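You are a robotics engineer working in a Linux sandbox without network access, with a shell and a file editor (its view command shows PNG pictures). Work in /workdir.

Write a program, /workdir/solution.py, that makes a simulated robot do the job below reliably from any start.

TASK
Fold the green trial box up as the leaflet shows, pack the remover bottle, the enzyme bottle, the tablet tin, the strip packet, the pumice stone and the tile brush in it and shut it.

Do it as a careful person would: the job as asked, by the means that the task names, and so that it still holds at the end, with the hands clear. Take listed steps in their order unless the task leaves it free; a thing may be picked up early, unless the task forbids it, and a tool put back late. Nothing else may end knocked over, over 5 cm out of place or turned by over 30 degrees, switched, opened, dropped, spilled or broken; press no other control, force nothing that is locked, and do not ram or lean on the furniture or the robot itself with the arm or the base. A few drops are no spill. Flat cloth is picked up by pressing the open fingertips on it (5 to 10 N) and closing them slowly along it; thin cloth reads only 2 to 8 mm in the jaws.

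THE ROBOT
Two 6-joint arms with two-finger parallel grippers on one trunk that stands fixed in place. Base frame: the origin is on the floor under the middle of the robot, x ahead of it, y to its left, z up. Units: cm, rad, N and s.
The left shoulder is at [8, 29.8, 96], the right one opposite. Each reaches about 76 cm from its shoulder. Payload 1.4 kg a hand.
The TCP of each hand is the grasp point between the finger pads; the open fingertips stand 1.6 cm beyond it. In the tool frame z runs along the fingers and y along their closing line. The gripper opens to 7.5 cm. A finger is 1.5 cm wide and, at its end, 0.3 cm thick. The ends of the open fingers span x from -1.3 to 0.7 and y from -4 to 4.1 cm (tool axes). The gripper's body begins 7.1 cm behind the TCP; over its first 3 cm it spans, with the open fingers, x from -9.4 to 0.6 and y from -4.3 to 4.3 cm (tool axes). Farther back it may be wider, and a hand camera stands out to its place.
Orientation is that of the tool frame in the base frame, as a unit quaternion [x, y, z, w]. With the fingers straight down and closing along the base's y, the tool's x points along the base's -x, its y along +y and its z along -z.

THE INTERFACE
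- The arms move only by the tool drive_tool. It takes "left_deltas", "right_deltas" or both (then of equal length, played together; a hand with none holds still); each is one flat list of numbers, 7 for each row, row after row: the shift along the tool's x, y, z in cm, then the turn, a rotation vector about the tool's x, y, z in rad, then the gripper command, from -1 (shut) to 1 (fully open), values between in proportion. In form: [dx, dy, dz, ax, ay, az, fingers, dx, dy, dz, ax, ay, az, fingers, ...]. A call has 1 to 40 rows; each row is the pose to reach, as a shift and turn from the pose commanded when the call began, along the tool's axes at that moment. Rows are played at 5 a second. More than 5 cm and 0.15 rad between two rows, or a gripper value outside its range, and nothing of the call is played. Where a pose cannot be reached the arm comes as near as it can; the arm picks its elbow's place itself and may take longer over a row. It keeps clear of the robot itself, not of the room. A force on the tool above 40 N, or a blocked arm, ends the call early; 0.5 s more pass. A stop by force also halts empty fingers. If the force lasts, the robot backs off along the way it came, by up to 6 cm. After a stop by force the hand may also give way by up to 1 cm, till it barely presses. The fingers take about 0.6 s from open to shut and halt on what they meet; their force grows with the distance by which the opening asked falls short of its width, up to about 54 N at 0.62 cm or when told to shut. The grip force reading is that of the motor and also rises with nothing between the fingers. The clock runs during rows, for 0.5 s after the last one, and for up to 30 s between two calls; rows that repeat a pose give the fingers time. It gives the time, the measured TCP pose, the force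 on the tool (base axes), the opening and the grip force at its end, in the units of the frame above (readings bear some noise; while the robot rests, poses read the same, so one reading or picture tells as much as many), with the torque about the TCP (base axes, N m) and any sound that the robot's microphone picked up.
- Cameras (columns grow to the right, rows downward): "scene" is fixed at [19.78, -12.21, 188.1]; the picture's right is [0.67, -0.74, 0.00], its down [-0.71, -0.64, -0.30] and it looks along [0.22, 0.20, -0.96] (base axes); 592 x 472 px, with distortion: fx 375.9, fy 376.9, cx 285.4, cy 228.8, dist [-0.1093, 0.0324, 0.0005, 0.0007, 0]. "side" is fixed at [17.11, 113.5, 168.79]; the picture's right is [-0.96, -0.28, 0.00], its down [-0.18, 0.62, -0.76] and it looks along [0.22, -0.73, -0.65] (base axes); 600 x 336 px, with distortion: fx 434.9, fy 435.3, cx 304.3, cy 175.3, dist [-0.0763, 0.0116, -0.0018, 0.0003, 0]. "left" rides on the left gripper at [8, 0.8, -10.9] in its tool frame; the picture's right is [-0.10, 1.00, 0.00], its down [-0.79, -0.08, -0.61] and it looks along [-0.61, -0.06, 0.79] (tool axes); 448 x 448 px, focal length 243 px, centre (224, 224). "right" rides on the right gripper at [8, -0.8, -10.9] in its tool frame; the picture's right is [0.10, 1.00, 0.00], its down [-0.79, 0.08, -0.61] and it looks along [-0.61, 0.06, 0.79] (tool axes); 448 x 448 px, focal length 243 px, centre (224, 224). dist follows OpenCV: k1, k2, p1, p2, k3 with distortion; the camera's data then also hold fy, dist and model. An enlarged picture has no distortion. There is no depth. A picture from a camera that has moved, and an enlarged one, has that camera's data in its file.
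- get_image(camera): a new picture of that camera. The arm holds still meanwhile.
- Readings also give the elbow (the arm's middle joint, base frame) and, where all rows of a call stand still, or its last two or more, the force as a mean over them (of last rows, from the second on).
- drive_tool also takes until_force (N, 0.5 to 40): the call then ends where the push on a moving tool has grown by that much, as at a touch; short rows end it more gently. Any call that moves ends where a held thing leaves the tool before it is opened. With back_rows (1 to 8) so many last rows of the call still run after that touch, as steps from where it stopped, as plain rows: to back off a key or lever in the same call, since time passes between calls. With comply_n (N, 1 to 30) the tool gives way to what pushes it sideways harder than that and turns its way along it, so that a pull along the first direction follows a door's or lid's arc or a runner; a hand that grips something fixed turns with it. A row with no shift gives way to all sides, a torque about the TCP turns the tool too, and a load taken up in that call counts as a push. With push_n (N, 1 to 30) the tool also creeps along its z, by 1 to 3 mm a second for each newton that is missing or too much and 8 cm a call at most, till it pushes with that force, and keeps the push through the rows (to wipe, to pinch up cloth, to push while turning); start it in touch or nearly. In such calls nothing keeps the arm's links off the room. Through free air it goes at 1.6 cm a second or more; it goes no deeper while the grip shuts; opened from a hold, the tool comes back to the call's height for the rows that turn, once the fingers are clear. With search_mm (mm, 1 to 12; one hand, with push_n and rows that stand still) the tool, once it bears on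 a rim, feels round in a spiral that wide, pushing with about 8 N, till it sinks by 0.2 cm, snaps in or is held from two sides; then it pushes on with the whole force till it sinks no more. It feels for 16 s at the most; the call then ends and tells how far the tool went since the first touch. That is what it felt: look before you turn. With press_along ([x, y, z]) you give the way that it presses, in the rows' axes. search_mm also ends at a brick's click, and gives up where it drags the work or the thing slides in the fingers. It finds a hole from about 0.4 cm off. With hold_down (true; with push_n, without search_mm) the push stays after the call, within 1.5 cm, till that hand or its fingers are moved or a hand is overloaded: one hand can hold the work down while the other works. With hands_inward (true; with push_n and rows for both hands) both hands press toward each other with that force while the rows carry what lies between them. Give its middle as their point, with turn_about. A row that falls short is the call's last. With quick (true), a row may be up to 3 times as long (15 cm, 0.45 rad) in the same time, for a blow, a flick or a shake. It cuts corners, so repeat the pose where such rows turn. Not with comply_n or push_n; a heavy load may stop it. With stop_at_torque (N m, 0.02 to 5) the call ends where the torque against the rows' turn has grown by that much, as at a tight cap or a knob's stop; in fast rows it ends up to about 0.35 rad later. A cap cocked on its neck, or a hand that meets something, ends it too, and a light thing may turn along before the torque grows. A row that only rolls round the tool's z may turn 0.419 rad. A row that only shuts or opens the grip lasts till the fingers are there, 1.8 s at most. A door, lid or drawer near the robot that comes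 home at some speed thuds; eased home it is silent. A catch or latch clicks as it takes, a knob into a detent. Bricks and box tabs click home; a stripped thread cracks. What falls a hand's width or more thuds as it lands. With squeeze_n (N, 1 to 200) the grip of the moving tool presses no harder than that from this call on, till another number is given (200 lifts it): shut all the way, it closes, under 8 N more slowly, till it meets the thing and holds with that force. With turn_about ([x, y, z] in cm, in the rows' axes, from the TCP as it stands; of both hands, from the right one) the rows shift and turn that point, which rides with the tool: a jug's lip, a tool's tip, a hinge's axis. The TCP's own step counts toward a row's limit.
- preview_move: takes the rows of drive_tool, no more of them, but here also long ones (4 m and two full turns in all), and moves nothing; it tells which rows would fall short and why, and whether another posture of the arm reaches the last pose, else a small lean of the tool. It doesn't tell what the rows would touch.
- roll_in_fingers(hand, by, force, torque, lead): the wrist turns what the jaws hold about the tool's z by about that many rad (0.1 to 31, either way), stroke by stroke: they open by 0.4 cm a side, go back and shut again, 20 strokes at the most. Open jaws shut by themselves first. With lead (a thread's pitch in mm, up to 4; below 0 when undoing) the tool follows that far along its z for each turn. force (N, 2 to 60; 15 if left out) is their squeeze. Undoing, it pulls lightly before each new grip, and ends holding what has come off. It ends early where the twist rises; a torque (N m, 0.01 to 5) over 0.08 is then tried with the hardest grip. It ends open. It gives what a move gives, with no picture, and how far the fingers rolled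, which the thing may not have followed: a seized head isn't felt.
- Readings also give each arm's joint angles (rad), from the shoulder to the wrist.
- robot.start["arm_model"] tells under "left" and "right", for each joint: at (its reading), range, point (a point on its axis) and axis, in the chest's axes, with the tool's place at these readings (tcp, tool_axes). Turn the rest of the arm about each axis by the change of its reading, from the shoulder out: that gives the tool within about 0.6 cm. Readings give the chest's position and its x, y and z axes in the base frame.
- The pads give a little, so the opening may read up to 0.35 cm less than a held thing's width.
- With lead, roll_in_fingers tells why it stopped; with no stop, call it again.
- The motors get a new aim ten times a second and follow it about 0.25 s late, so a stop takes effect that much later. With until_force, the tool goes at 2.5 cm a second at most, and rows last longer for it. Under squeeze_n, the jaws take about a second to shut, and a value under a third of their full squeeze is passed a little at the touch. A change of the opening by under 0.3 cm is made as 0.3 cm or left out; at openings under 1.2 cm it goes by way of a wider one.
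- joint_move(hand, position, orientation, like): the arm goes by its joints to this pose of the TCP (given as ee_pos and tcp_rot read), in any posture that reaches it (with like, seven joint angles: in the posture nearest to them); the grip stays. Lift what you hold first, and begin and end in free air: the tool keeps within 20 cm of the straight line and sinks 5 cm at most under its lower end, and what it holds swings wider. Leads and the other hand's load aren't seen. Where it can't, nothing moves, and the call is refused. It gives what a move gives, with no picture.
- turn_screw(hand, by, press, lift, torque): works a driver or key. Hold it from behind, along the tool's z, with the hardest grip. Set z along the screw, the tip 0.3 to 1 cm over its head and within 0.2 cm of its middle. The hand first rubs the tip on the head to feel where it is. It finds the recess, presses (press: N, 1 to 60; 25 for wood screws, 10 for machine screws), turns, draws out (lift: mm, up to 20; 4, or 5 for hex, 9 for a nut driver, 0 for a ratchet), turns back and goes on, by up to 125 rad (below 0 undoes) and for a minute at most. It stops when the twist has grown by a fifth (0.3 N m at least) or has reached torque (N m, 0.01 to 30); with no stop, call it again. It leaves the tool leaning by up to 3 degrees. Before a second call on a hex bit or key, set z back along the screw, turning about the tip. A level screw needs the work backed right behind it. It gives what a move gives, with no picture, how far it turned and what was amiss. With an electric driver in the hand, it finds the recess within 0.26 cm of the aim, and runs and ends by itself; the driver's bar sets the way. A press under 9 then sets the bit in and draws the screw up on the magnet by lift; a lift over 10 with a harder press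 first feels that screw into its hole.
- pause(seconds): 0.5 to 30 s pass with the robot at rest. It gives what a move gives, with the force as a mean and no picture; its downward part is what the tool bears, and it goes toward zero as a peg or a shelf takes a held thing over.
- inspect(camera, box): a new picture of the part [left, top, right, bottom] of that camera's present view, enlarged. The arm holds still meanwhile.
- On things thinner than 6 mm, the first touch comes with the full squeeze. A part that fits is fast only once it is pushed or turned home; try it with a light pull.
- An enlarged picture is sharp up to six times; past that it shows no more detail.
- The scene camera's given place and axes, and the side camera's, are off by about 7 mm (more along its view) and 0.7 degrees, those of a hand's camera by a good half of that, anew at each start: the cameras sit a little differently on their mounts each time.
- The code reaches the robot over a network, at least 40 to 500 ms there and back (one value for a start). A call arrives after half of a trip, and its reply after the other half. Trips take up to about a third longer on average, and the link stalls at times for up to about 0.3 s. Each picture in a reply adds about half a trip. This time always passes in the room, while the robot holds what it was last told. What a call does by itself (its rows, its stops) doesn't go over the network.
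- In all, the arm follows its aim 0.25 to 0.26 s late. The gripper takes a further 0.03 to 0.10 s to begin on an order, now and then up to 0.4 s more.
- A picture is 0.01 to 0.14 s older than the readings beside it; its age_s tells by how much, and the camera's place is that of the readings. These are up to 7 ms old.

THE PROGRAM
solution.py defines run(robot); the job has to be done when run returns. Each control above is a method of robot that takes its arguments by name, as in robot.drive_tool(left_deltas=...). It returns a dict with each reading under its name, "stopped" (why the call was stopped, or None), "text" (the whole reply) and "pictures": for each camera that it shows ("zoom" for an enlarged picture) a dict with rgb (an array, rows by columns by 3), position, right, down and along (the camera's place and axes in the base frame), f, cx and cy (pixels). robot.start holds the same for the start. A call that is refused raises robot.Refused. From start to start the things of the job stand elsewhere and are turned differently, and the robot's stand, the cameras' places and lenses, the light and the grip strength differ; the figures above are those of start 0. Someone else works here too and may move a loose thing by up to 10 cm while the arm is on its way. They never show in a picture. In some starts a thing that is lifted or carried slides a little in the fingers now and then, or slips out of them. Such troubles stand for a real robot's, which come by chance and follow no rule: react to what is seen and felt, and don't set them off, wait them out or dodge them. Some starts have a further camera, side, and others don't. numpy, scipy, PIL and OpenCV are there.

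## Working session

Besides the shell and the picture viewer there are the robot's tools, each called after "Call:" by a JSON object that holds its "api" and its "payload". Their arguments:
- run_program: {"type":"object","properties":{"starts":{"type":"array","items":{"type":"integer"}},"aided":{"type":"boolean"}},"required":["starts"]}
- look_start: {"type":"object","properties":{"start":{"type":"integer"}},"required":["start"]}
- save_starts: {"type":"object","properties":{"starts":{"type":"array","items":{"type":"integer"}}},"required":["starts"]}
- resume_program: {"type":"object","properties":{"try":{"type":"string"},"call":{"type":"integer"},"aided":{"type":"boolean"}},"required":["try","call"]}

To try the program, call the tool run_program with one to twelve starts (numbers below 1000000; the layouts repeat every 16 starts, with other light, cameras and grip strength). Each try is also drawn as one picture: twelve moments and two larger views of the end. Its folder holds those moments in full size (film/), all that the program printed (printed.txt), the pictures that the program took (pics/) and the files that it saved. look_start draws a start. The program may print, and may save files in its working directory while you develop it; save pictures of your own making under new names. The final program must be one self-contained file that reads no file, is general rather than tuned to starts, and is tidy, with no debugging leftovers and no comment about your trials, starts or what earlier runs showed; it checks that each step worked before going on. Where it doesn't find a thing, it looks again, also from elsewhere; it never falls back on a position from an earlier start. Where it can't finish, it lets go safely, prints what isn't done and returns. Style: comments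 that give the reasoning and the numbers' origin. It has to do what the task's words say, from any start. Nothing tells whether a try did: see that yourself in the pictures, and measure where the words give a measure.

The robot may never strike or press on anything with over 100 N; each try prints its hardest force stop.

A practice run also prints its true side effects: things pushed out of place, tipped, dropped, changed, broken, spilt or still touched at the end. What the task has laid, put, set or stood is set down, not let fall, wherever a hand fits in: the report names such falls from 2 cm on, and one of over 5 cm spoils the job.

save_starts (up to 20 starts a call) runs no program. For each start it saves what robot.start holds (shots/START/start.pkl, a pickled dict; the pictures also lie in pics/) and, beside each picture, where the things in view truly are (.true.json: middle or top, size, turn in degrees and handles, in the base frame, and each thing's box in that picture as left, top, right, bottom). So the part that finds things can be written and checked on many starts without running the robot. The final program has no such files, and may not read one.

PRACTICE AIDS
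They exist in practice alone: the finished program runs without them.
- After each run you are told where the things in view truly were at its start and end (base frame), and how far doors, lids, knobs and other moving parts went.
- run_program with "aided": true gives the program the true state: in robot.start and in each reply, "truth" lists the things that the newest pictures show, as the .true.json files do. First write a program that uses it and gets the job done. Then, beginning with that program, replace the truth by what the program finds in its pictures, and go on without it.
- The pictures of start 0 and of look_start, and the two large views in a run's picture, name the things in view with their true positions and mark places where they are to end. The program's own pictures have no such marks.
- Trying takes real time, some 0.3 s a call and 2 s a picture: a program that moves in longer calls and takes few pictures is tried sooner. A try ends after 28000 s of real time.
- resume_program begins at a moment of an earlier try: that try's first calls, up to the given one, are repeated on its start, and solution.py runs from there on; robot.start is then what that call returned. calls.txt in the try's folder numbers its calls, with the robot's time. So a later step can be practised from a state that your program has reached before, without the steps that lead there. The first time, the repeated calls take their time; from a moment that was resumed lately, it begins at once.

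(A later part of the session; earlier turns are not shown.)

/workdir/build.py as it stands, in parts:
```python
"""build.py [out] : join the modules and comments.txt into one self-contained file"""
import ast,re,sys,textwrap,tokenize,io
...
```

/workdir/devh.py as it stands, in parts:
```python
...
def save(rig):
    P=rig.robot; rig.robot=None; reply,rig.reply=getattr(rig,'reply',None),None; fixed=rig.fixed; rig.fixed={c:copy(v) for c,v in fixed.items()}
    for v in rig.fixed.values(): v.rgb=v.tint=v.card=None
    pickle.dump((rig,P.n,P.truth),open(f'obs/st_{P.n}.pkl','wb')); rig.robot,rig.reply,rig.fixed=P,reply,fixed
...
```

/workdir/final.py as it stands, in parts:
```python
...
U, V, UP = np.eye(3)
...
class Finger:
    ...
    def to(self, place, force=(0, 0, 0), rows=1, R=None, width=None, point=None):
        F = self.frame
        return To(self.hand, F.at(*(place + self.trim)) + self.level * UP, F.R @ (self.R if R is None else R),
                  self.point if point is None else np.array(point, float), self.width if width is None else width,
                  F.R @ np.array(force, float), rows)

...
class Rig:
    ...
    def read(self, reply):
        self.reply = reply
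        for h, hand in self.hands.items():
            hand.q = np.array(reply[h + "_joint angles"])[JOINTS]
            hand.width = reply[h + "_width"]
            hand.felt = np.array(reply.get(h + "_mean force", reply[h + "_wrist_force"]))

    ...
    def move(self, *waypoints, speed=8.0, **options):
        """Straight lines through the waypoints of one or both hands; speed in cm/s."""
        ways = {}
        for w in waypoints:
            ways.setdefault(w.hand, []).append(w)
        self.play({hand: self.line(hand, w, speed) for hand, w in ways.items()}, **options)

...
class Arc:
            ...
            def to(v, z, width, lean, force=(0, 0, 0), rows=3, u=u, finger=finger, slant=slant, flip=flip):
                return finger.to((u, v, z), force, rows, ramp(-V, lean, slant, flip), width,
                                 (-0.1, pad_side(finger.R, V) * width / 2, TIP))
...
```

```bash
cd /workdir && ls runs/073_start150/film; python - <<'E'
from PIL import Image
im=Image.open('runs/073_start150/film.png'); print(im.size)
E
grep -n -B14 -A14 "passed its limit" runs/073_start170/log.txt | cut -c1-260; grep -n -B12 -A22 "slide the remover" runs/073_start170/log.txt | cut -c1-260
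```

```text
00_0s.png
01_32s.png
02_81s.png
03_113s.png
04_192s.png
05_301s.png
06_428s.png
07_595s.png
08_825s.png
09_973s.png
10_1137s.png
11_1303s.png
(1280, 1000)
93-PLAN move the blank -0.6 3.0
94-  observe 0 ['scene', 'left'] 206 [0.99 0.92] [0.07 0.09] inf [-0.06 -0.02] -0.2
95-  [147 t389] est [35.24 -2.43] -3.7 {} err None TRUE 
96-  gripped left [10.15  6.    3.4 ] 0.21
97-  carried [ 0.02 -0.02 -0.04]
98-  observe 0 ['scene', 'left'] 194 [0.98 0.93] [0.07 0.1 ] inf [-0.17  0.14] -0.8
99-  [153 t399] est [ 38.33 -10.83] 11.2 {} err None TRUE 
100-STEP fold the near side @153 t399 01:03
101-PLAN raise the near side -14.8 0.8
102-side right [-10.15  -7.    -0.  ] [ 0.14 -0.74 -0.65] [ 0.15  0.67 -0.73]
103-  hold left [2. 6. 0.] [-1.16  0.08 -0.21] [ 5.65  0.25 24.  ]
104-  observe 0 ['scene', 'right'] 187 [1. 1.] [0.06 0.09] inf [-0.06  0.06] 0.2
105-  [158 t416] est [ 38.27 -10.78] 11.4 {} err None TRUE 
106-  down [-0.62  0.12 -0.22] level 0.0
107:STOP stopped in row 14 (left hand): the force on the tool passed its limit at 40 N (the readings are from after the stop); the commanded pose is now the measured one [] [('left', array([ 0. ,  0.1, -0.2]), np.float64(5.2), np.float64(4.4)), ('right', array
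108:Trouble while trying to fold the near side: stopped in row 14 (left hand): the force on the tool passed its limit at 40 N (the readings are from after the stop); the commanded pose is now the measured one
109:TROUBLE stopped in row 14 (left hand): the force on the tool passed its limit at 40 N (the readings are from after the stop); the commanded pose is now the measured one
110-realign [  1.  47. -19.  23.  32.  10.]
111-realign [-3. -4. -7. 14.  1. -3.]
112-  observe 0 ['scene'] 181 [1.] [0.09 0.09] 15.2 [1.08 0.33] 4.3
113-  [167 t443] est [ 39.36 -10.45] 15.6 {'near': 4, 'nBE': 0, 'nFE': 0} err None TRUE 
114-plan -1 [(array([ 39.36, -10.45]), 16), (array([37.5 ,  1.03]), 3)]
115-STEP fold the near side @167 t443 01:04
116-PLAN raise the near side -11.6 1.0
117-side right [-10.15  -3.5   -0.  ] [ 0.14 -0.74 -0.65] [ 0.15  0.67 -0.73]
118-  hold left [2. 6. 0.] [-1.17  0.26 -0.24] [ 6.46  2.51 22.44]
119-  observe 0 ['scene', 'right'] 170 [1. 1.] [0.06 0.11] inf [0.01 0.08] 0.2
120-  [172 t472] est [ 39.36 -10.38] 15.8 {} err None TRUE 
121-  down [-0.62  0.04 -0.24] level 0.0
122-  observe 0 ['scene', 'right'] 147 [0.86 1.  ] [0.2  0.15] 3.3 [0.93 0.16] 2.1
123-  [177 t484] est [ 40.3  -10.22] 17.9 {'near': 33} err None TRUE 
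15-  seen scene pumice stone 0.98 [30.1  44.11] -123
16-  seen scene tile brush 0.92 [49.2  34.56] -63
17-  seen scene remover bottle 0.9 [ 20.67 -24.32] 98
18-  seen scene enzyme bottle 0.78 [ 29.43 -31.51] 48
19-  seen scene tablet tin 0.94 [ 58.3  -27.15] 0
20-STEP == stage 1 @63 t125 00:49
21-plan 1 [(array([35.21, -2.31]), -3), (array([ 38.5 , -10.97]), 12), (array([37.5 ,  1.03]), 3)]
22-STEP put the remover bottle aside @63 t125 00:50
23-aside remover bottle [ 20.67 -24.32] [ 26. -45.]
24-  item remover bottle 0.64 [0.05 0.  ] 2
25-  item remover bottle 0.54 [0.05 0.  ] 2
26-  item remover bottle 0.9 [-0.05 -0.1 ] 1
27:PLAN slide the remover bottle -6.9 0.8
28-slide [ 20.77 -24.35] [ 22.95 -27.09] [-0.37 -0.21 -0.91]
29-PLAN take the remover bottle -3.0 0.4
30-grasp right [ 0.    0.17 -0.98] [0.   0.   0.82]
31-  item remover bottle 0.92 [0.63 1.05] -17
32-STOP None ["row 3 (row 3: the arm would meet the robot's body; short by 1.0 cm and 0.105 rad)"] [('left', array([1.7, 0.4, 1.3]), np.float64(52.5), np.float64(4.1)), ('right', array([ 0.4, -0.8,  0.6]), np.float64(52.5), np.float64(-0.0))]
33-Trouble while trying to put the remover bottle aside: a pose was out of reach
34-TROUBLE a pose was out of reach
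35-realign [-5. 15.  2.  0. -8. -2.]
36-  observe 0 ['scene'] 208 [1.] [0.07 0.08] inf [-0.   -0.02] -0.0
37-  [78 t203] est [35.21 -2.33] -3.3 {} err None TRUE 
38-STEP put the remover bottle aside @78 t203 00:53
39-aside remover bottle [ 21.82 -26.62] [ 26. -45.]
40-  item remover bottle 0.93 [ 0.1 -0.1] 0
41-PLAN take the remover bottle -3.9 1.0
42-grasp right [ 0.    0.34 -0.94] [0.   0.   1.27]
43-  item remover bottle 0.89 [0.   0.15] -1
44-  took 4.49 [-0.22  0.05 -0.1 ] [ 0.07 -0.34 -0.  ]
45-  set 4.41 [0.05 0.21 0.14] [-0.24 -0.38 -0.  ] [ 0.31  3.44 14.7 ]
46-  item remover bottle 0.94 [-0.1 -0.3] 0
47-  observe 0 ['scene'] 211 [1.] [0.08 0.08] inf [0.   0.02] 0.0
48-  [91 t240] est [35.21 -2.31] -3.2 {} err None TRUE 
49-STEP put the enzyme bottle aside @91 t240 00:56
```

View /workdir/runs/073_start170/film.png

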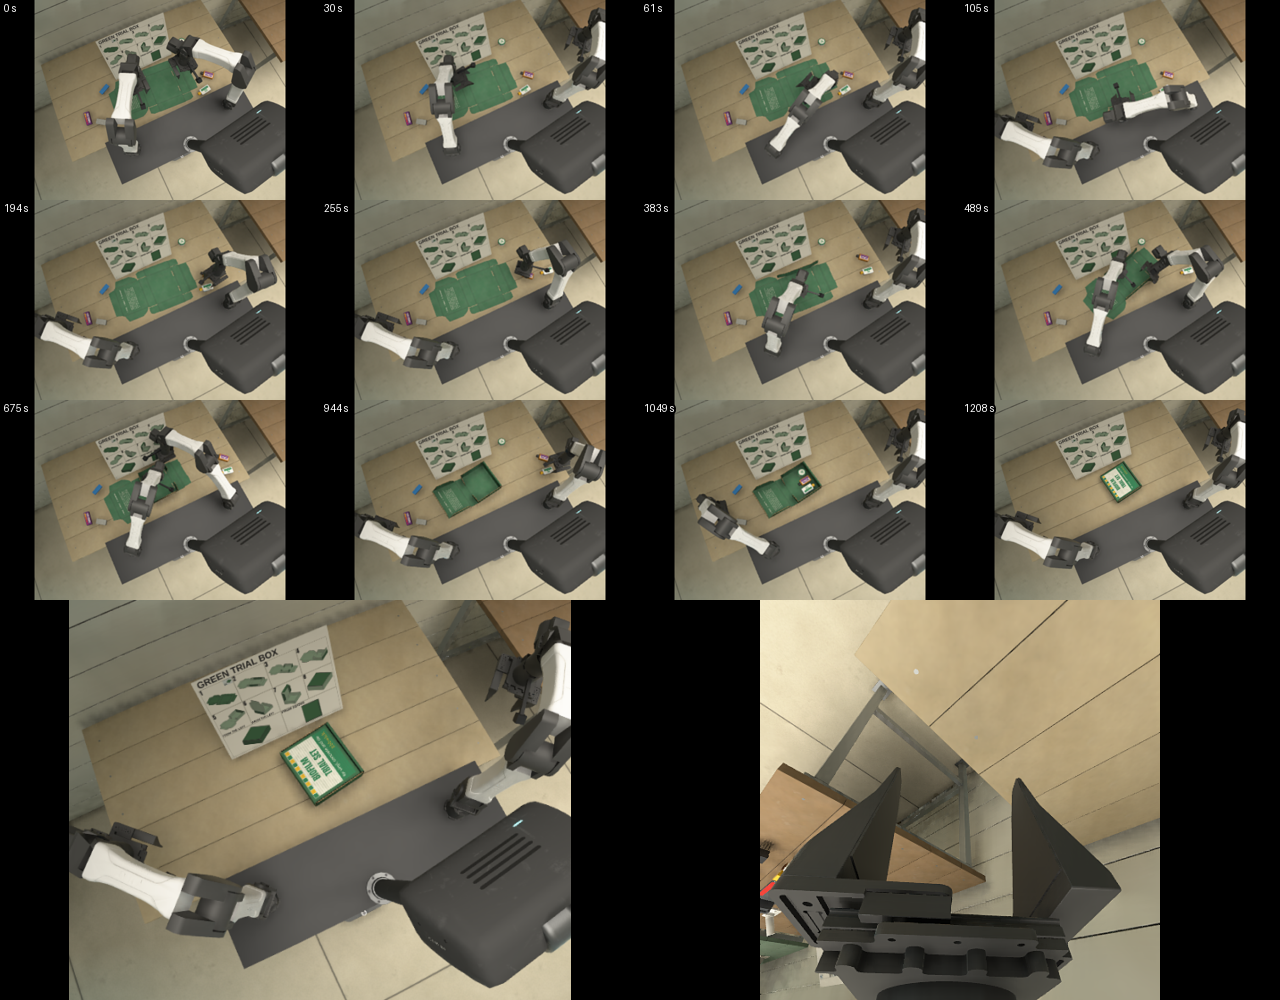

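```bash
cd /workdir && cat > ends.py <<'E'
import sys,glob
from PIL import Image,ImageDraw
fs=sorted(glob.glob(f'/workdir/runs/{sys.argv[1]}_start*/film.png'))
W,H=400,330
out=Image.new('RGB',(4*W,H*((len(fs)+3)//4)))
for i,f in enumerate(fs):
    im=Image.open(f).crop((70,600,570,1000)).resize((W,320))
    ImageDraw.Draw(im).text((4,4),f.split('/')[-2],fill='red')
    out.paste(im,(i%4*W,i//4*H))
out.save('/tmp/ends.png')
E
python ends.py 073
grep -n -B16 -A26 "was blocked" runs/073_start159/log.txt | grep -v "^.*Trouble while" | cut -c1-240 | head -60
```

```text
70-  [119 t338] est [47.38 -8.8 ] 39.2 {} err None TRUE 
71-  down [-0.28  0.2  -0.44] level 0.0
72-  observe 0 ['scene', 'left'] 109 [1.   0.87] [0.07 0.07] 25.2 [0.12 0.14] 0.2
73-  [124 t351] est [47.5  -8.66] 39.4 {'far': 14} err None TRUE 
74-  engaged 33 [3.83 0.05 2.46] [ 5.96  2.12 -2.73]
75-    sweep 47 more 0.0 [-0.11  0.07 -0.12] [ 6.4  1.7 -3. ]
76-    sweep 56 more -0.8 [-0.02  0.11 -0.03] [ 5.4  1.6 -1.7]
77-    sweep 62 more -0.6 [0.03 0.09 0.06] [ 5.6  2.3 -2.2]
78-    sweep 68 more -0.0 [0.05 0.1  0.13] [ 5.1  2.8 -1. ]
79-    sweep 77 more 0.7 [0.09 0.03 0.38] [5.6 3.1 0.5]
80-    sweep 86 more 0.8 [0.02 0.1  0.34] [4.  4.4 1. ]
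81-    sweep 104 more 1.0 [-0.09  0.12  0.35] [ 4.8  2.4 -0.4]
82-    sweep 120 more -0.5 [-0.08  0.11  0.13] [2.1 3.5 2.3]
83-    sweep 129 more -1.6 [ 0.01  0.08 -0.01] [1.  2.4 3.4]
84-    sweep 128 more -1.6 [ 0.03  0.04 -0.04] [2.3 2.1 4.2]
85-    sweep 133 more 0.2 [ 0.02  0.05 -0.02] [1.6 3.2 3.8]
86:STOP stopped in row 7 (left hand): the arm was blocked (hand on something outside); the commanded pose is now the measured one [] [('left', array([ 3.9 ,  6.06, 14.18]), np.float64(4.4), np.float64(13.7)), ('right', array([-5.8 , -7.12, 
88:TROUBLE stopped in row 7 (left hand): the arm was blocked (hand on something outside); the commanded pose is now the measured one
89-realign [  1.  -7. -41.  40.  32.  12.]
90-realign [ -1. -25.  18.  -3.  10.  14.]
91-  observe 0 ['scene'] 84 [1.] [0.08 0.07] 47.3 [-0.83 -0.09] 3.0
92-  [144 t390] est [46.67 -8.75] 42.4 {'far': 81, 'fBE': -3, 'fFE': -6} err None TRUE 
93-plan 1 [(array([40.07, -0.91]), 12), (array([40.07, -0.91]), 3)]
94-STEP move the blank @144 t390 01:07
95-PLAN move the blank -0.2 3.1
96-  observe 0 ['scene', 'right'] 132 [0.76 0.83] [0.08 0.08] inf [0.6  0.52] 1.6
97-  [147 t426] est [47.27 -8.22] 44.0 {} err None TRUE 
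98-  gripped right [-10.15   6.     3.4 ] 0.2
99-  carried [-0.15  0.04 -0.15]
100-  observe 0 ['scene', 'right'] 151 [1.   0.98] [0.05 0.07] inf [-0.06  0.29] 0.5
101-  [153 t439] est [40.01 -0.63] 12.5 {} err None TRUE 
102-STEP fold the far side @153 t439 01:09
103-PLAN raise the far side -4.5 1.2
104-side left [10.15  7.    0.  ] [-0.21  0.74 -0.64] [-0.23 -0.67 -0.71]
105-  hold right [-2. -2.  0.] [ 0.06 -0.22  0.04] [-6.98 -1.42 25.9 ]
106-  observe 0 ['scene', 'left'] 145 [1.   0.89] [0.06 0.08] inf [-0.03 -0.01] 0.1
107-  [158 t459] est [39.98 -0.63] 12.6 {} err None TRUE 
108-  engaged 92 [-0.11  0.51  4.02] [3.58 0.36 0.36]
109-    sweep 123 more 0.0 [-0.18  0.37  0.28] [ 3.7  0.1 -0.5]
110-    sweep 132 more -2.0 [-0.15  0.22  0.16] [4.1 0.8 0.9]
111-  observe 0 ['scene', 'left', 'right'] 233 [1.   0.89 0.97] [0.05 0.08] 101.2 [0.07 0.04] 0.2
112-  [169 t496] est [40.04 -0.59] 12.8 {'far': 92, 'fBE': -31, 'fFE': -31} err None TRUE 
113-STEP move the blank @169 t496 01:11
114-PLAN move the blank -0.2 2.4
```

View /tmp/ends.png

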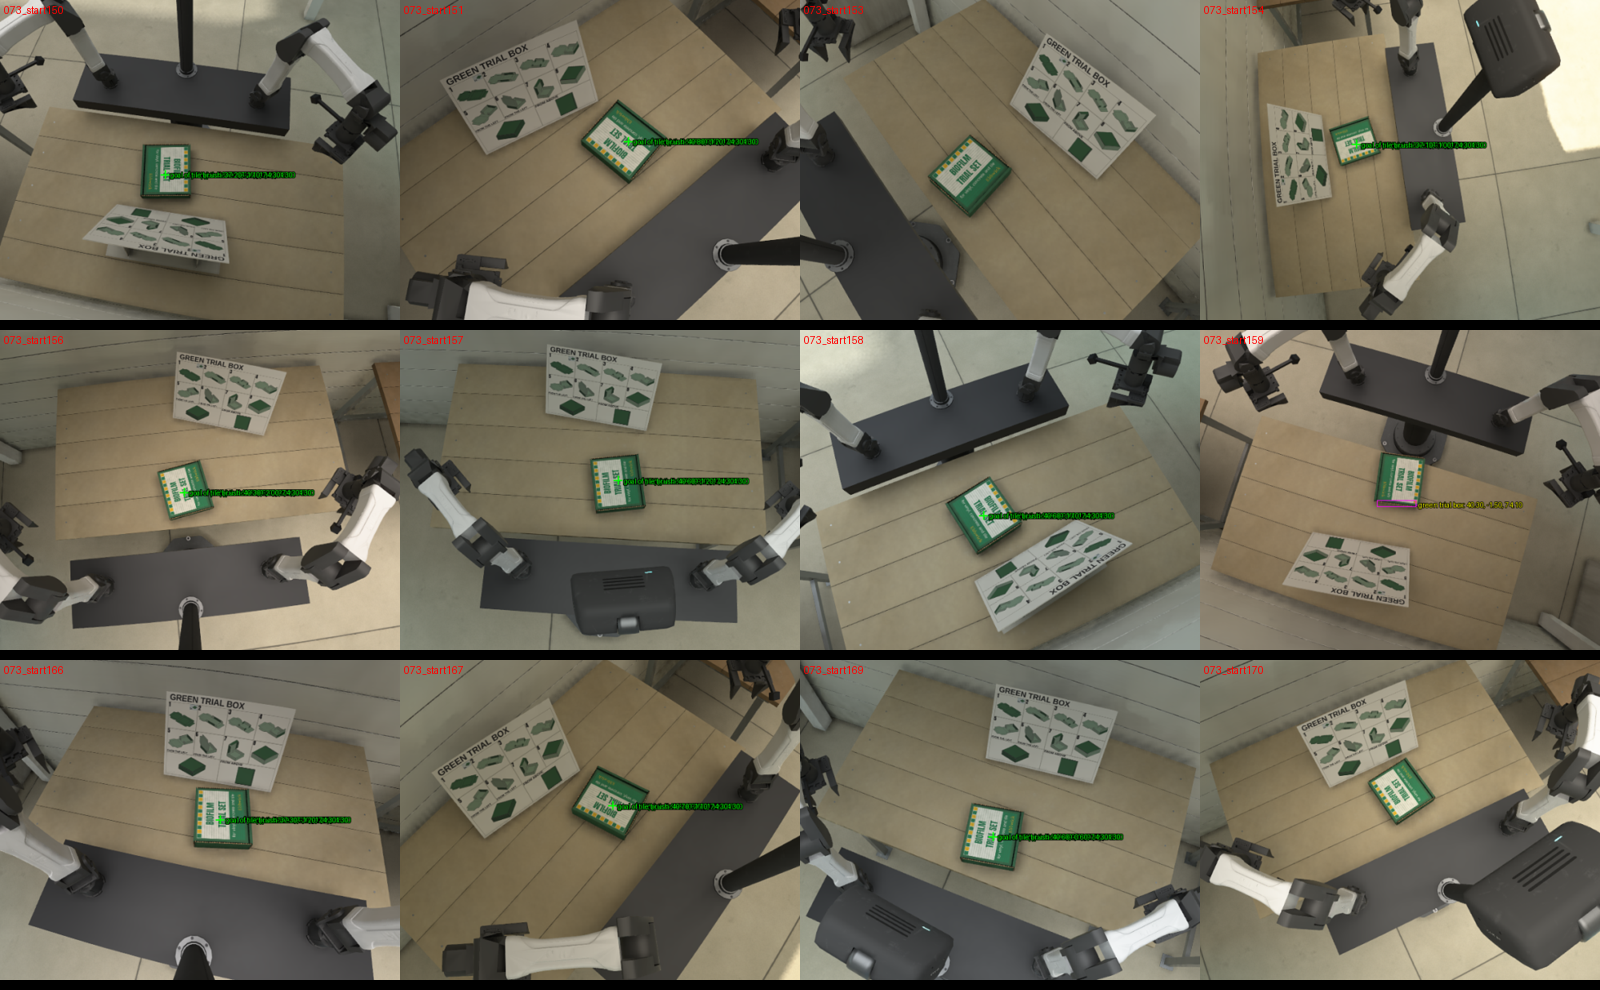

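```bash
cd /workdir && grep -n "def roll_over" -A62 fold.py; for s in 153 156 157 167 150 158; do echo "== $s"; awk '/STEP roll the inner/{p=1} /stage 5/{p=0} p' runs/073_start$s/log.txt | grep -v "Trouble while\|^TROUBLE" | cut -c1-330; done
```

```text
364:def roll_over(rig):
365-    box, hand = rig.box, rig.right
366-    arc, start = Arc(-9.15 * V, -V, UP, (0, 9.7)), min(box.angles["front"], 50) - 18
367-    course = [(*arc.at(a)[1:], 3, 20, (a - 50) / 20 * arc.ray(a + 90)) for a in (start, 65, 90)]
368-    course += [(-7.6, 9.3, 5, 15, (0, 2.5, -2)), (-6.2, 8.2, 6, 8, (0, 1, -4)), (-5.5, 6.8, 5.6, 4, (0, 0, -5)),
369-               (-5.3, 5.4, 5, 0, (0, -1, -6)), (-5.4, 4.0, 4.3, 0, (0, -1, -6)), (-5.6, 2.5, 3.9, 0, (0, 0, -6)),
370-               (-5.7, 1.1, 3.8, -3, (0, 0, -4)), (-7.0, 1.2, 2.9, -10, (0, 0, -2)), (-8.4, 1.2, 1.25, -15, (0, 0, 0))]
371-
372-    def options():
373-        for u, slant, flip in product((0, -2), (0, 12, 24), (1, -1)):
374-            finger = Finger(hand, box, ramp(-V, 0, slant, flip))
375-
376-            def to(v, z, width, lean, force=(0, 0, 0), rows=3, u=u, finger=finger, slant=slant, flip=flip):
377-                return finger.to((u, v, z), force, rows, ramp(-V, lean, slant, flip), width, (-0.1, pad_side(finger.R, V) * width / 2, TIP))
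378-            yield abs(u) / 4 + slant / 24, to, [to(*c) for c in course[1::2]]
379-    workers, spots = Site(rig.obstacles.values()).rank(options()), list(product((-3, 0, 3), (4, 7.5)))
380-    walls = raised(box, {"front": 90}, {"front": 90, "top": 90})
381-    to = with_holder(rig, "roll the inner wall over", hand, workers, spots, -16 * UP, walls)
382-    approach(rig, to(*arc.at(start, 3)[1:], 3, 20))
383-    rig.clicks, tips = 0, Finger(hand, box, np.eye(3), 0.0, (0, 0, TIP))
384-    rig.move(*(to(*c) for c in course), rest=4)
385-    log("  shut", tips.where(), hand.width, hand.felt, rig.clicks)
386-    box.angles.update(LATCHED)
387-    peek("shut", "front", "top", "inner")
388-    rig.move(to(-8.4, 1.0, 1.25, -15, -16 * UP), to(-8.4, 1.0, 1.6, -15, -12 * UP), rest=3)
389-    log("  drag", tips.where(), hand.width, hand.felt, rig.clicks)
390-    rig.move(to(-8.3, 1.0, 1.95, -15, -5 * UP), to(-8.0, 1.2, 2.8, -12), rest=3)
391-    rig.move(to(-7.4, 1.4, 2.8, 0), to(-7.4, 7.2, 2.8, 0), to(-8.55, 7.2, 0, 0), to(-8.55, 6.0, 0, 0))
392-    v = -17.1 - tips.where()[1]
393-    rig.move(to(v, 5.6, 0, 0, -16 * UP, 5), rest=4)
394-    log("  pressed", tips.where(), hand.felt, rig.clicks)
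395-    rig.move(to(v, 5.6, 0, 0), to(v, 9, 0, 0))
== 153
STEP roll the inner wall over @300 t895 01:29
PLAN roll the inner wall over -2.6 1.1
  hold left [0.  7.5 0. ] [-0.88  0.22 -0.33] [-0.95  0.39 17.97]
  observe 0 ['scene', 'right'] 220 [0.94 0.99] [0.09 0.09] inf [0.11 0.07] 0.2
  [306 t908] est [38.94  0.47] 3.9 {} err None TRUE 
STOP stopped in row 40 (right hand): the held thing left the tool; the commanded pose is now the measured one [] [('left', array([-2.33,  1.48, 20.37]), np.float64(4.4), np.float64(2.5)), ('right', array([-3.19, -5.11,  5.66]), np.float64(4.4), np.float64(9.1))]
  shut [-0.12 -8.67  2.5 ] 1.22 [-2.  -5.3  5.7] 0
   # 309 ['heard:click, click']
STOP stopped in row 5 (right hand): the force on the tool passed its limit at 40 N (the readings are from after the stop); the commanded pose is now the measured one [] [('left', array([-1.9,  2.2,  8.2]), np.float64(4.5), np.float64(2.5)), ('right', array([ 0.7, -4.9,  3. ]), np.float64(4.5), np.float64(9.3))]
realign [-6. -4. 28.  0. -8. -3.]
realign [  2. -11.  -7.  11.  27.   5.]
  observe 0 ['scene', 'left'] 139 [0.99 1.  ] [0.2  0.05] 1.7 [-0.24  0.26] -0.7
  observe 1 ['scene', 'left', 'side'] 215 [0.99 0.98 0.95] [0.08 0.05] 29.2 [-0.03  0.26] -0.2
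  [318 t937] est [38.91  0.73] 3.7 {'front': 90} err None TRUE 
== 156
STEP roll the inner wall over @229 t570 01:14
PLAN roll the inner wall over -2.5 1.1
  hold left [0.  7.5 0. ] [-0.85  0.56 -0.18] [-2.63  2.41 21.72]
  observe 0 ['scene', 'right'] 213 [0.89 0.99] [0.08 0.09] inf [ 0.07 -0.08] 0.1
  [235 t582] est [39.27 -0.64] 3.2 {} err None TRUE 
  shut [-0.25 -8.34  2.59] 1.47 [-2.96 -5.58  5.87] 0
STOP stopped in row 6 (right hand): the force on the tool passed its limit at 40 N (the readings are from after the stop); the commanded pose is now the measured one [] [('left', array([-2.6,  3.6,  7.2]), np.float64(4.7), np.float64(3.1)), ('right', array([1. , 0.4, 5. ]), np.float64(4.7), np.float64(10.8))]
realign [ -3. -11.  20.   0.  -6.   2.]
realign [  2. -13. -13.   9.  18.   3.]
  observe 0 ['scene'] 103 [1.] [0.16 0.09] 39.3 [-0.08  0.09] -0.1
  [245 t610] est [39.2  -0.55] 3.2 {'front': 90} err None TRUE 
STEP roll the inner wall over @245 t610 01:16
PLAN roll the inner wall over -2.7 1.0
  hold left [0.  7.5 0. ] [-0.84  0.39 -0.15] [-2.12  2.57 22.14]
  observe 0 ['scene', 'right'] 157 [1. 1.] [0.07 0.08] inf [ 0.06 -0.08] 0.1
  [250 t623] est [39.26 -0.63] 3.3 {} err None TRUE 
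   # 251 ['heard:click, click']
  shut [ 0.   -8.95  1.62] 1.44 [-3.31 -3.58  1.58] 2
  drag [-0.05 -8.84  0.82] 1.41 [-2.62 -5.5   9.84] 2
  pressed [-0.14 -8.6   5.09] [ 0.5  -0.3  16.08] 2
  observe 0 ['scene', 'right'] 125 [1. 1.] [0.13 0.06] 36.8 [0.09 0.04] 0.1
  [259 t646] est [39.35 -0.59] 3.4 {'front': 96} err None TRUE 
== 157
STEP roll the inner wall over @212 t572 01:14
PLAN roll the inner wall over -2.6 1.0
  hold left [0.  7.5 0. ] [-0.67  0.49 -0.37] [-0.26  0.54 17.19]
  observe 0 ['scene', 'right'] 213 [0.99 0.95] [0.07 0.08] inf [ 0.03 -0.03] 0.1
  [218 t586] est [38.78  0.42] 3.0 {} err None TRUE 
STOP stopped in row 39 (right hand): the held thing left the tool; the commanded pose is now the measured one [] [('left', array([-2.82,  3.07, 22.81]), np.float64(4.4), np.float64(2.7)), ('right', array([-3.76, -7.02,  6.26]), np.float64(4.4), np.float64(8.5))]
  shut [-0.23 -8.6   2.94] 1.03 [-0.56 -5.34  7.55] 0
   # 221 ['heard:click, click']
STOP stopped in row 6 (right hand): the force on the tool passed its limit at 40 N (the readings are from after the stop); the commanded pose is now the measured one [] [('left', array([-2. ,  3.5,  7.6]), np.float64(4.6), np.float64(2.7)), ('right', array([1.4, 1.1, 3.3]), np.float64(4.6), np.float64(8.7))]
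realign [-10. -13.  16.  -5.  -8.  -7.]
realign [  1. -16.  -5.   9.  20.   3.]
  observe 0 ['scene'] 125 [1.] [0.17 0.1 ] 39.7 [-0.06  0.11] -0.1
  [228 t616] est [38.72  0.53] 2.9 {'front': 90} err None TRUE 
== 167
STEP roll the inner wall over @282 t726 01:20
PLAN roll the inner wall over -2.5 1.1
  hold left [0.  7.5 0. ] [-0.66  0.4  -0.41] [-0.32  1.03 18.08]
  observe 0 ['scene', 'right'] 202 [1. 1.] [0.1  0.07] inf [0.04 0.  ] 0.1
  [288 t738] est [39.59  0.64] 3.3 {} err None TRUE 
STOP stopped in row 39 (right hand): the held thing left the tool; the commanded pose is now the measured one [] [('left', array([-2.57,  3.01, 22.75]), np.float64(4.4), np.float64(2.2)), ('right', array([-0.98, -5.3 ,  6.36]), np.float64(4.4), np.float64(10.2))]
  shut [-0.11 -8.46  2.73] 1.09 [-2.2  -5.39  6.22] 0
   # 291 ['heard:click, click']
STOP stopped in row 5 (right hand): the force on the tool passed its limit at 40 N (the readings are from after the stop); the commanded pose is now the measured one [] [('left', array([-1.3,  5. ,  8.1]), np.float64(4.5), np.float64(2.2)), ('right', array([-0.2,  0.4,  3.9]), np.float64(4.5), np.float64(10.3))]
realign [-6. -6. 13. -1. -8. -9.]
realign [ 2. -6. -7.  7. 20. -3.]
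  observe 0 ['scene'] 125 [1.] [0.15 0.1 ] 33.5 [0.01 0.01] 0.0
  [298 t768] est [39.61  0.66] 3.3 {'front': 89} err None TRUE 
== 150
STEP roll the inner wall over @280 t737 01:17
PLAN roll the inner wall over -2.7 1.1
  hold left [0.  7.5 0. ] [-0.61 -0.07 -0.04] [ 0.06 -0.25 17.48]
  observe 0 ['scene', 'right'] 213 [0.98 1.  ] [0.09 0.07] inf [-0.02 -0.03] -0.0
  [286 t753] est [37.25  0.28] 3.1 {} err None TRUE 
   # 287 ['heard:click, click']
  shut [-0.15 -8.78  2.  ] 1.45 [ 0.2  -3.03  2.48] 2
  drag [-0.17 -8.77  0.9 ] 1.69 [1.28 0.24 9.99] 2
  pressed [-0.37 -8.67  5.49] [ 0.32 -0.06 17.79] 2
  observe 0 ['scene', 'right'] 139 [1. 1.] [0.15 0.05] 42.4 [0.11 0.11] 0.3
  [295 t778] est [37.36  0.39] 3.4 {'front': 90} err None TRUE 
== 158
STEP roll the inner wall over @238 t602 01:13
PLAN roll the inner wall over -2.5 1.1
  hold left [0.  7.5 0. ] [-0.57  0.37 -0.25] [-0.7   1.58 18.95]
  observe 0 ['scene', 'right'] 194 [0.98 1.  ] [0.09 0.07] inf [0.01 0.02] -0.0
  [244 t614] est [41.22 -0.07] 3.3 {} err None TRUE 
  shut [-0.28 -9.1   1.95] 1.43 [-1.28 -3.71  2.13] 0
  drag [ 0.01 -9.16  0.41] 1.78 [1.14 0.17 8.63] 0
   # 250 ['heard:click, click']
  pressed [-0.21 -8.67  5.25] [ 0.98  0.03 17.69] 2
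  observe 0 ['scene', 'right'] 123 [1. 1.] [0.16 0.06] 33.9 [ 0.09 -0.03] 0.2
  [253 t636] est [41.32 -0.1 ] 3.5 {'front': 96} err None TRUE 
```

```bash
cd /workdir && grep -h -A2 "^  shut \[" runs/07[03]_start*/log.txt | grep -v "^--\|# " | cut -c1-110 | paste -sd' ' | sed 's/  shut/\n shut/g' | sed 's/STOP stopped in//' | cut -c1-150 | sort -k4
```

```text
 shut [ 0.   -8.95  1.62] 1.44 [-3.31 -3.58  1.58] 2   drag [-0.05 -8.84  0.82] 1.41 [-2.62 -5.5   9.84] 2   pressed [-0.14 -8.6   5.09] [ 0.5  -0.3  
 shut [-0.28 -9.1   1.95] 1.43 [-1.28 -3.71  2.13] 0   drag [ 0.01 -9.16  0.41] 1.78 [1.14 0.17 8.63] 0 
 shut [-0.23 -8.6   2.94] 1.03 [-0.56 -5.34  7.55] 0  row 6 (right hand): the force on the tool passed its limit at 40 N (the readings are from afte 
 shut [-0.29 -9.05  1.56] 1.54 [-1.22 -5.35  1.1 ] 0   drag [-0.24 -8.93  1.08] 1.67 [0.25 0.69 8.25] 2 
 shut [-0.29 -9.14  1.81] 1.51 [-1.2  -3.53  2.  ] 0   drag [-0.32 -9.03  1.06] 1.51 [-1.29 -4.34 10.71] 2 
 shut [-0.21 -8.91  1.85] 1.44 [-0.93 -3.65  2.31] 0   drag [-0.15 -8.86  0.95] 1.63 [0.82 0.54 8.5 ] 2 
 shut [-0.15 -8.87  1.86] 1.46 [-0.45 -3.63  2.02] 0   drag [-0.19 -8.93  0.63] 1.7 [1.49 0.63 8.92] 2 
 shut [-0.25 -8.91  1.88] 1.48 [-1.39 -4.25  2.4 ] 2   drag [-0.19 -8.9   0.81] 1.69 [1.55 0.6  9.72] 2 
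 shut [-0.17 -9.02  1.89] 1.44 [-3.18 -4.    2.48] 0   drag [-0.15 -9.05  0.84] 1.71 [1.79 0.71 9.42] 2 
 shut [-0.32 -9.29  1.9 ] 1.44 [-0.32 -4.28  2.64] 0   drag [-0.25 -9.33  0.93] 1.68 [0.73 0.16 9.08] 0 
 shut [-0.09 -8.73  1.93] 1.44 [-0.75 -3.06  2.19] 0   drag [-0.12 -8.61  1.16] 1.44 [-3.27 -5.29 10.64] 2 
 shut [-0.25 -8.84  1.96] 1.43 [-0.83 -3.77  3.35] 2   drag [-0.2  -8.8   1.11] 1.7 [0.79 0.46 9.81] 2   pressed [-0.31 -8.58  5.32] [ 0.48  0.35 18.1
 shut [-0.15 -8.78  2.  ] 1.45 [ 0.2  -3.03  2.48] 2   drag [-0.17 -8.77  0.9 ] 1.69 [1.28 0.24 9.99] 2   pressed [-0.37 -8.67  5.49] [ 0.32 -0.06 17.
 shut [-0.19 -8.96  2.02] 1.44 [-1.52 -4.1   3.56] 0  row 6 (right hand): the force on the tool passed its limit at 40 N (the readings are from afte T
 shut [-0.23 -8.92  2.04] 1.41 [ 0.53 -2.8   1.77] 0   drag [-0.28 -8.81  1.15] 1.45 [-2.08 -5.24 10.83] 2
 shut [-0.17 -9.03  2.07] 1.46 [-0.24 -3.24  2.6 ] 0   drag [-0.17 -8.93  1.36] 1.48 [-1.48 -4.87 11.66] 2 
 shut [-0.12 -8.67  2.5 ] 1.22 [-2.  -5.3  5.7] 0  row 5 (right hand): the force on the tool passed its limit at 40 N (the readings are from afte 
 shut [-0.25 -8.34  2.59] 1.47 [-2.96 -5.58  5.87] 0  row 6 (right hand): the force on the tool passed its limit at 40 N (the readings are from afte T
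 shut [-0.11 -8.46  2.73] 1.09 [-2.2  -5.39  6.22] 0  row 5 (right hand): the force on the tool passed its limit at 40 N (the readings are from afte 
 shut [-0.3  -8.63  2.8 ] 1.08 [-2.68 -6.39  8.02] 0   drag [ 0.01 -9.11  0.23] 1.79 [ 1.04 -0.03  9.21] 2 
 shut [-0.16 -8.63  2.83] 1.12 [-2.4 -6.2  7.2] 0  row 6 (right hand): the force on the tool passed its limit at 40 N (the readings are from afte 
 shut [-0.23 -8.43  2.83] 1.67 [-3.22 -5.94  6.43] 0   drag [-0.22 -8.94  0.93] 1.67 [0.49 0.29 9.03] 2 
 shut [-0.1  -8.51  2.84] 1.61 [-2.46 -5.37  6.  ] 0   drag [-0.11 -8.97  1.2 ] 1.68 [ 1.12 -0.1  10.21] 2 
 shut [ 0.03 -8.63  2.72] 1.15 [-0.1 -4.9  6. ] 0   drag [ 0.15 -8.9   0.56] 1.7 [ 1.95 -0.31  8.  ] 2 
 shut [ 0.01 -8.75  2.63] 1.2 [-2.  -6.4  6.1] 0   drag [ 0.09 -9.01  0.68] 1.79 [ 1.62 -1.03  8.98] 2 
```

```bash
cd /workdir && for s in 156 159; do echo == $s; grep -B6 -A16 "STOP.*row [67] (right hand): the held" runs/073_start$s/log.txt | grep -v "Trouble while\|^TROUBLE" | cut -c1-150; done; echo == 169; grep -B8 -A12 "^TROUBLE" runs/073_start169/log.txt | grep -v "Trouble while" | cut -c1-150
```

```text
== 156
STEP == stage 7 @308 t810 01:26
STEP pack the remover bottle @308 t810 01:26
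PLAN take the remover bottle -0.2 1.6
grasp right [ 0.  0. -1.] [0.  0.  0.7]
  item remover bottle 0.92 [0.25 0.1 ] 0
  took 4.14 [ 0.37  0.23 -0.16] [ 0.4   0.17 -0.  ]
STOP stopped in row 6 (right hand): the held thing left the tool; the commanded pose is now the measured one [] [('left', array([-0.67, -1.52, -0.66])
realign [ 2. -9.  0.  2. -1.  3.]
  observe 0 ['scene'] 37 [0.97] [0.13 0.32] inf [-0.04  0.03] -0.1
  observe 1 ['scene', 'side'] 196 [1.   0.98] [0.08 0.15] inf [-0.04  0.24] -0.4
  [318 t831] est [39.94 -1.97] 9.7 {} err None TRUE 
STEP pack the remover bottle @318 t831 01:27
PLAN take the remover bottle -0.2 1.6
grasp right [ 0.  0. -1.] [0.  0.  0.7]
  item remover bottle 0.91 [-0.15 -0.1 ] 0
  took 4.14 [-0.03  0.13 -0.02] [ 0.08  0.22 -0.  ]
  observe 0 ['scene', 'right'] 108 [1.   0.97] [0.11 0.06] inf [ 0.01 -0.12] 0.3
  [327 t852] est [39.95 -2.09] 10.0 {} err None TRUE 
  set 4.14 [-0.24  0.09 -0.1 ] [-0.05 -0.34 -0.  ] [-1.96  0.88  4.7 ]
  item remover bottle 0.73 [-0.2  0. ] -1
  observe 0 ['scene', 'right'] 124 [1.   0.99] [0.11 0.06] inf [ 0.02 -0.01] 0.0
== 159
STEP == stage 7 @316 t900 01:29
STEP pack the remover bottle @316 t900 01:29
PLAN take the remover bottle -0.6 1.5
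grasp right [-0.26  0.   -0.97] [0.  0.  0.7]
  item remover bottle 0.93 [0.4 0.1] 0
  took 4.18 [ 0.09  0.13 -0.14] [-0.05  0.19 -0.  ]
STOP stopped in row 7 (right hand): the held thing left the tool; the commanded pose is now the measured one [] [('left', array([-0.58, -0.76, -0.8 ])
realign [ 2. -7. -3.  4.  6. 10.]
  observe 0 ['scene'] 11 [1.] [0.26 0.33] inf [-0.06  0.11] -0.2
  observe 1 ['scene', 'side'] 18 [1. 1.] [0.14 0.43] inf [0.07 0.13] 0.4
realign [ 2.51 10.17 -2.97  4.98 -2.31  6.67]
  observe 2 ['scene', 'side', 'left'] 64 [1.   1.   0.96] [0.08 0.09] inf [-0.03 -0.45] -0.4
  [329 t930] est [40.79 -2.82] 10.1 {} err None TRUE 
STEP pack the remover bottle @329 t930 01:30
PLAN take the remover bottle -0.6 1.5
grasp right [-0.26  0.   -0.97] [0.  0.  0.7]
  item remover bottle 0.93 [0.2 0.2] -4
  took 4.16 [ 0.15  0.09 -0.21] [ 0.06  0.   -0.  ]
STOP stopped in row 7 (right hand): the held thing left the tool; the commanded pose is now the measured one [] [('left', array([ 0.26, -0.35, -0.57])
realign [ -1. -11.  -3.   6.   4.   3.]
  observe 0 ['scene'] 11 [1.] [0.2  0.22] inf [-0.01  0.59] 0.4
  observe 1 ['scene', 'side'] 25 [1. 1.] [0.09 0.18] inf [0.03 0.54] 0.5
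realign [ 0.06 10.59 -1.67  9.59  3.92 -1.49]
  observe 2 ['scene', 'side', 'left'] 82 [1.   1.   0.96] [0.08 0.09] inf [-0.08  0.08] -0.0
  [343 t966] est [40.72 -2.74] 10.0 {} err None TRUE 
STEP pack the remover bottle @343 t966 01:31
PLAN take the remover bottle -0.6 1.5
grasp right [-0.26  0.   -0.97] [0.  0.  0.7]
  item remover bottle 0.92 [0.15 0.  ] 7
  took 4.18 [ 0.09 -0.02 -0.35] [-0.18  0.09 -0.  ]
  observe 0 ['scene', 'right'] 76 [1. 1.] [0.11 0.06] inf [0.   0.63] 0.3
  [352 t990] est [40.72 -2.11] 10.3 {} err None TRUE 
  set 4.18 [ 0.07 -0.45 -0.4 ] [-0.29  0.24 -0.  ] [-0.74 -1.36  5.  ]
== 169
  [148 t418] est [44.47  0.08] 21.9 {} err None TRUE 
  down [-0.44 -0.17 -0.1 ] level 0.0
  observe 0 ['scene', 'right'] 150 [1. 1.] [0.07 0.12] 31.3 [0.08 0.09] 0.4
  [153 t430] est [44.54  0.16] 22.3 {'near': 10} err None TRUE 
  down [-0.44 -0.01 -0.02] level -0.1
  observe 0 ['scene', 'right'] 156 [0.61 0.9 ] [0.21 0.21] 4.8 [1.5  0.91] 4.8
  [158 t443] est [46.04  1.07] 27.1 {'near': 25} err None TRUE 
TROUBLE the box has been moved
  observe 0 ['scene'] 175 [1.] [0.11 0.11] 32.2 [-1.2  -0.98] -3.1
  [163 t462] est [44.84  0.09] 24.0 {'near': 43, 'nBE': 4, 'nFE': -2} err None TRUE 
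plan -1 [(array([42.06,  0.24]), 21), (array([39.56,  0.24]), 3)]
STEP move the blank @163 t462 01:11
PLAN move the blank -0.3 1.5
  observe 0 ['scene', 'left'] 168 [0.85 1.  ] [0.07 0.12] inf [ 0.36 -0.24] -0.9
  [166 t498] est [45.21 -0.15] 23.1 {} err None TRUE 
  gripped left [10.15  6.    3.4 ] 0.21
  carried [0.23 0.01 0.5 ]
  observe 0 ['scene', 'left'] 158 [0.99 0.9 ] [0.07 0.1 ] inf [0.37 0.  ] 0.4
  [172 t508] est [42.43  0.25] 21.4 {} err None TRUE 
STEP fold the near side @172 t508 01:12
PLAN raise the near side -7.7 1.1
side right [-10.15  -3.5   -0.  ] [ 0.21 -0.74 -0.64] [ 0.23  0.67 -0.71]
  hold left [2. 6. 0.] [-1.29  0.25 -0.41] [ 6.52  1.52 20.91]
  observe 0 ['scene', 'right'] 144 [1.   0.98] [0.09 0.11] inf [-0.03  0.07] 0.6
  [177 t525] est [42.4   0.32] 22.0 {} err None TRUE 
  engaged 113 [ 2.4  -0.02  5.74] [-1.94 -0.33  0.54]
TROUBLE the finger missed the near side
  observe 0 ['scene'] 164 [0.99] [0.11 0.11] 35.0 [-0.14  0.08] -0.2
  [183 t548] est [42.26  0.4 ] 21.8 {'near': 58, 'nBE': 1, 'nFE': 2} err None TRUE 
plan -1 [(array([42.06,  0.24]), 12), (array([39.56,  0.24]), 3)]
STEP move the blank @183 t548 01:15
PLAN move the blank -0.2 2.8
  observe 0 ['scene', 'left'] 165 [0.99 0.88] [0.07 0.1 ] inf [-0.07 -0.16] 0.0
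  [186 t584] est [42.19  0.23] 21.8 {} err None TRUE 
  gripped left [10.15  6.    3.4 ] 0.21
  carried [-0.09  0.14 -0.  ]
  observe 0 ['scene', 'left'] 163 [1.   0.82] [0.06 0.11] inf [-0.21 -0.25] 1.0
  [192 t594] est [41.85 -0.  ] 13.0 {} err None TRUE 
STEP fold the near side @192 t594 01:16
```

```bash
cd /workdir && mkdir -p bak073 && cp core.py vis.py rig.py calib.py things.py fold.py lid.py pack.py job.py comments.txt bak073/ && cp final.py final_073.py && python - <<'E'
s=open('fold.py').read()
a="    rig.move(to(-8.4, 1.0, 1.25, -15, -16 * UP), to(-8.4, 1.0, 1.6, -15, -12 * UP), rest=3)\n"
b="    drag = ((1.25, 16), (1.25, 15), (1.25, 3), (1.6, 3), (1.6, 12))\n    rig.move(*(to(-8.4, 1.0, width, -15, -push * UP) for width, push in drag), rest=3)\n"
assert s.count(a)==1
open('fold.py','w').write(s.replace(a,b))
s=open('comments.txt').read()
a=""">rig.move(to(-8.4, 1.0, 1.25
Drag the inner wall down, so that the tabs pass the slots' lips.
"""
b=""">drag = (
Drag the inner wall down (opening and push), so that the tabs pass the slots' lips. The jaws are eased only with the load
off, or the hand would spring down onto the floor.
"""
assert s.count(a)==1
open('comments.txt','w').write(s.replace(a,b))
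E
python build.py; diff final_073.py final.py; grep -n -i "\blog(\|peek(\|trial\b\|\bstarts\b\|\brun [0-9]\|earlier\|debug\|open(" final.py; timeout 400 python dry.py 0
```

```text
lines 2766 stuck 0 twice set() unused []
1949,1950c1949,1952
<     # Drag the inner wall down, so that the tabs pass the slots' lips.
<     rig.move(to(-8.4, 1.0, 1.25, -15, -16 * UP), to(-8.4, 1.0, 1.6, -15, -12 * UP), rest=3)
---
>     # Drag the inner wall down (opening and push), so that the tabs pass the slots' lips. The jaws are eased only with
>     # the load off, or the hand would spring down onto the floor.
>     drag = ((1.25, 16), (1.25, 15), (1.25, 3), (1.6, 3), (1.6, 12))
>     rig.move(*(to(-8.4, 1.0, width, -15, -push * UP) for width, push in drag), rest=3)
233:# Colours are compared as tints: log(green / red) and log(blue / red), less those of the table. That takes out
256:        logs = np.log(self.rgb + 6)
811:            and log("STOP", stopped, list(lacks.values()),
1406:        a, b = (np.median(sample(np.log(view.rgb + 6), view.project(points[None] @ place.R.T + place.p))[0], 0)
hash 6a6feaea221e733711b6e87649134bb5
0 . . side:-6.8/1.8 side:-4.3/1.5 . . . . . . . . . . . . . . . . tin:-4.3/1.7 . . . . brush:-7.4/0.8 . . . . 237s
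    plan -1 [(array([39.75,  8.9 ]), -28), (array([37.18, -0.32]), 12), (array([37.18, -0.32]), 3)]
    aside enzyme bottle [ 38.82 -22.79] [ 46.75 -33.  ]
    aside pumice stone [29.79 33.54] [41.79 51.  ]
    plan 1 [(array([39.75,  8.9 ]), -28), (array([37.18, -0.32]), 3)]
    aside tablet tin [ 69.33 -15.11] [ 50.99 -24.  ]
    aside tile brush [70.42 42.28] [53.99 42.  ]
```

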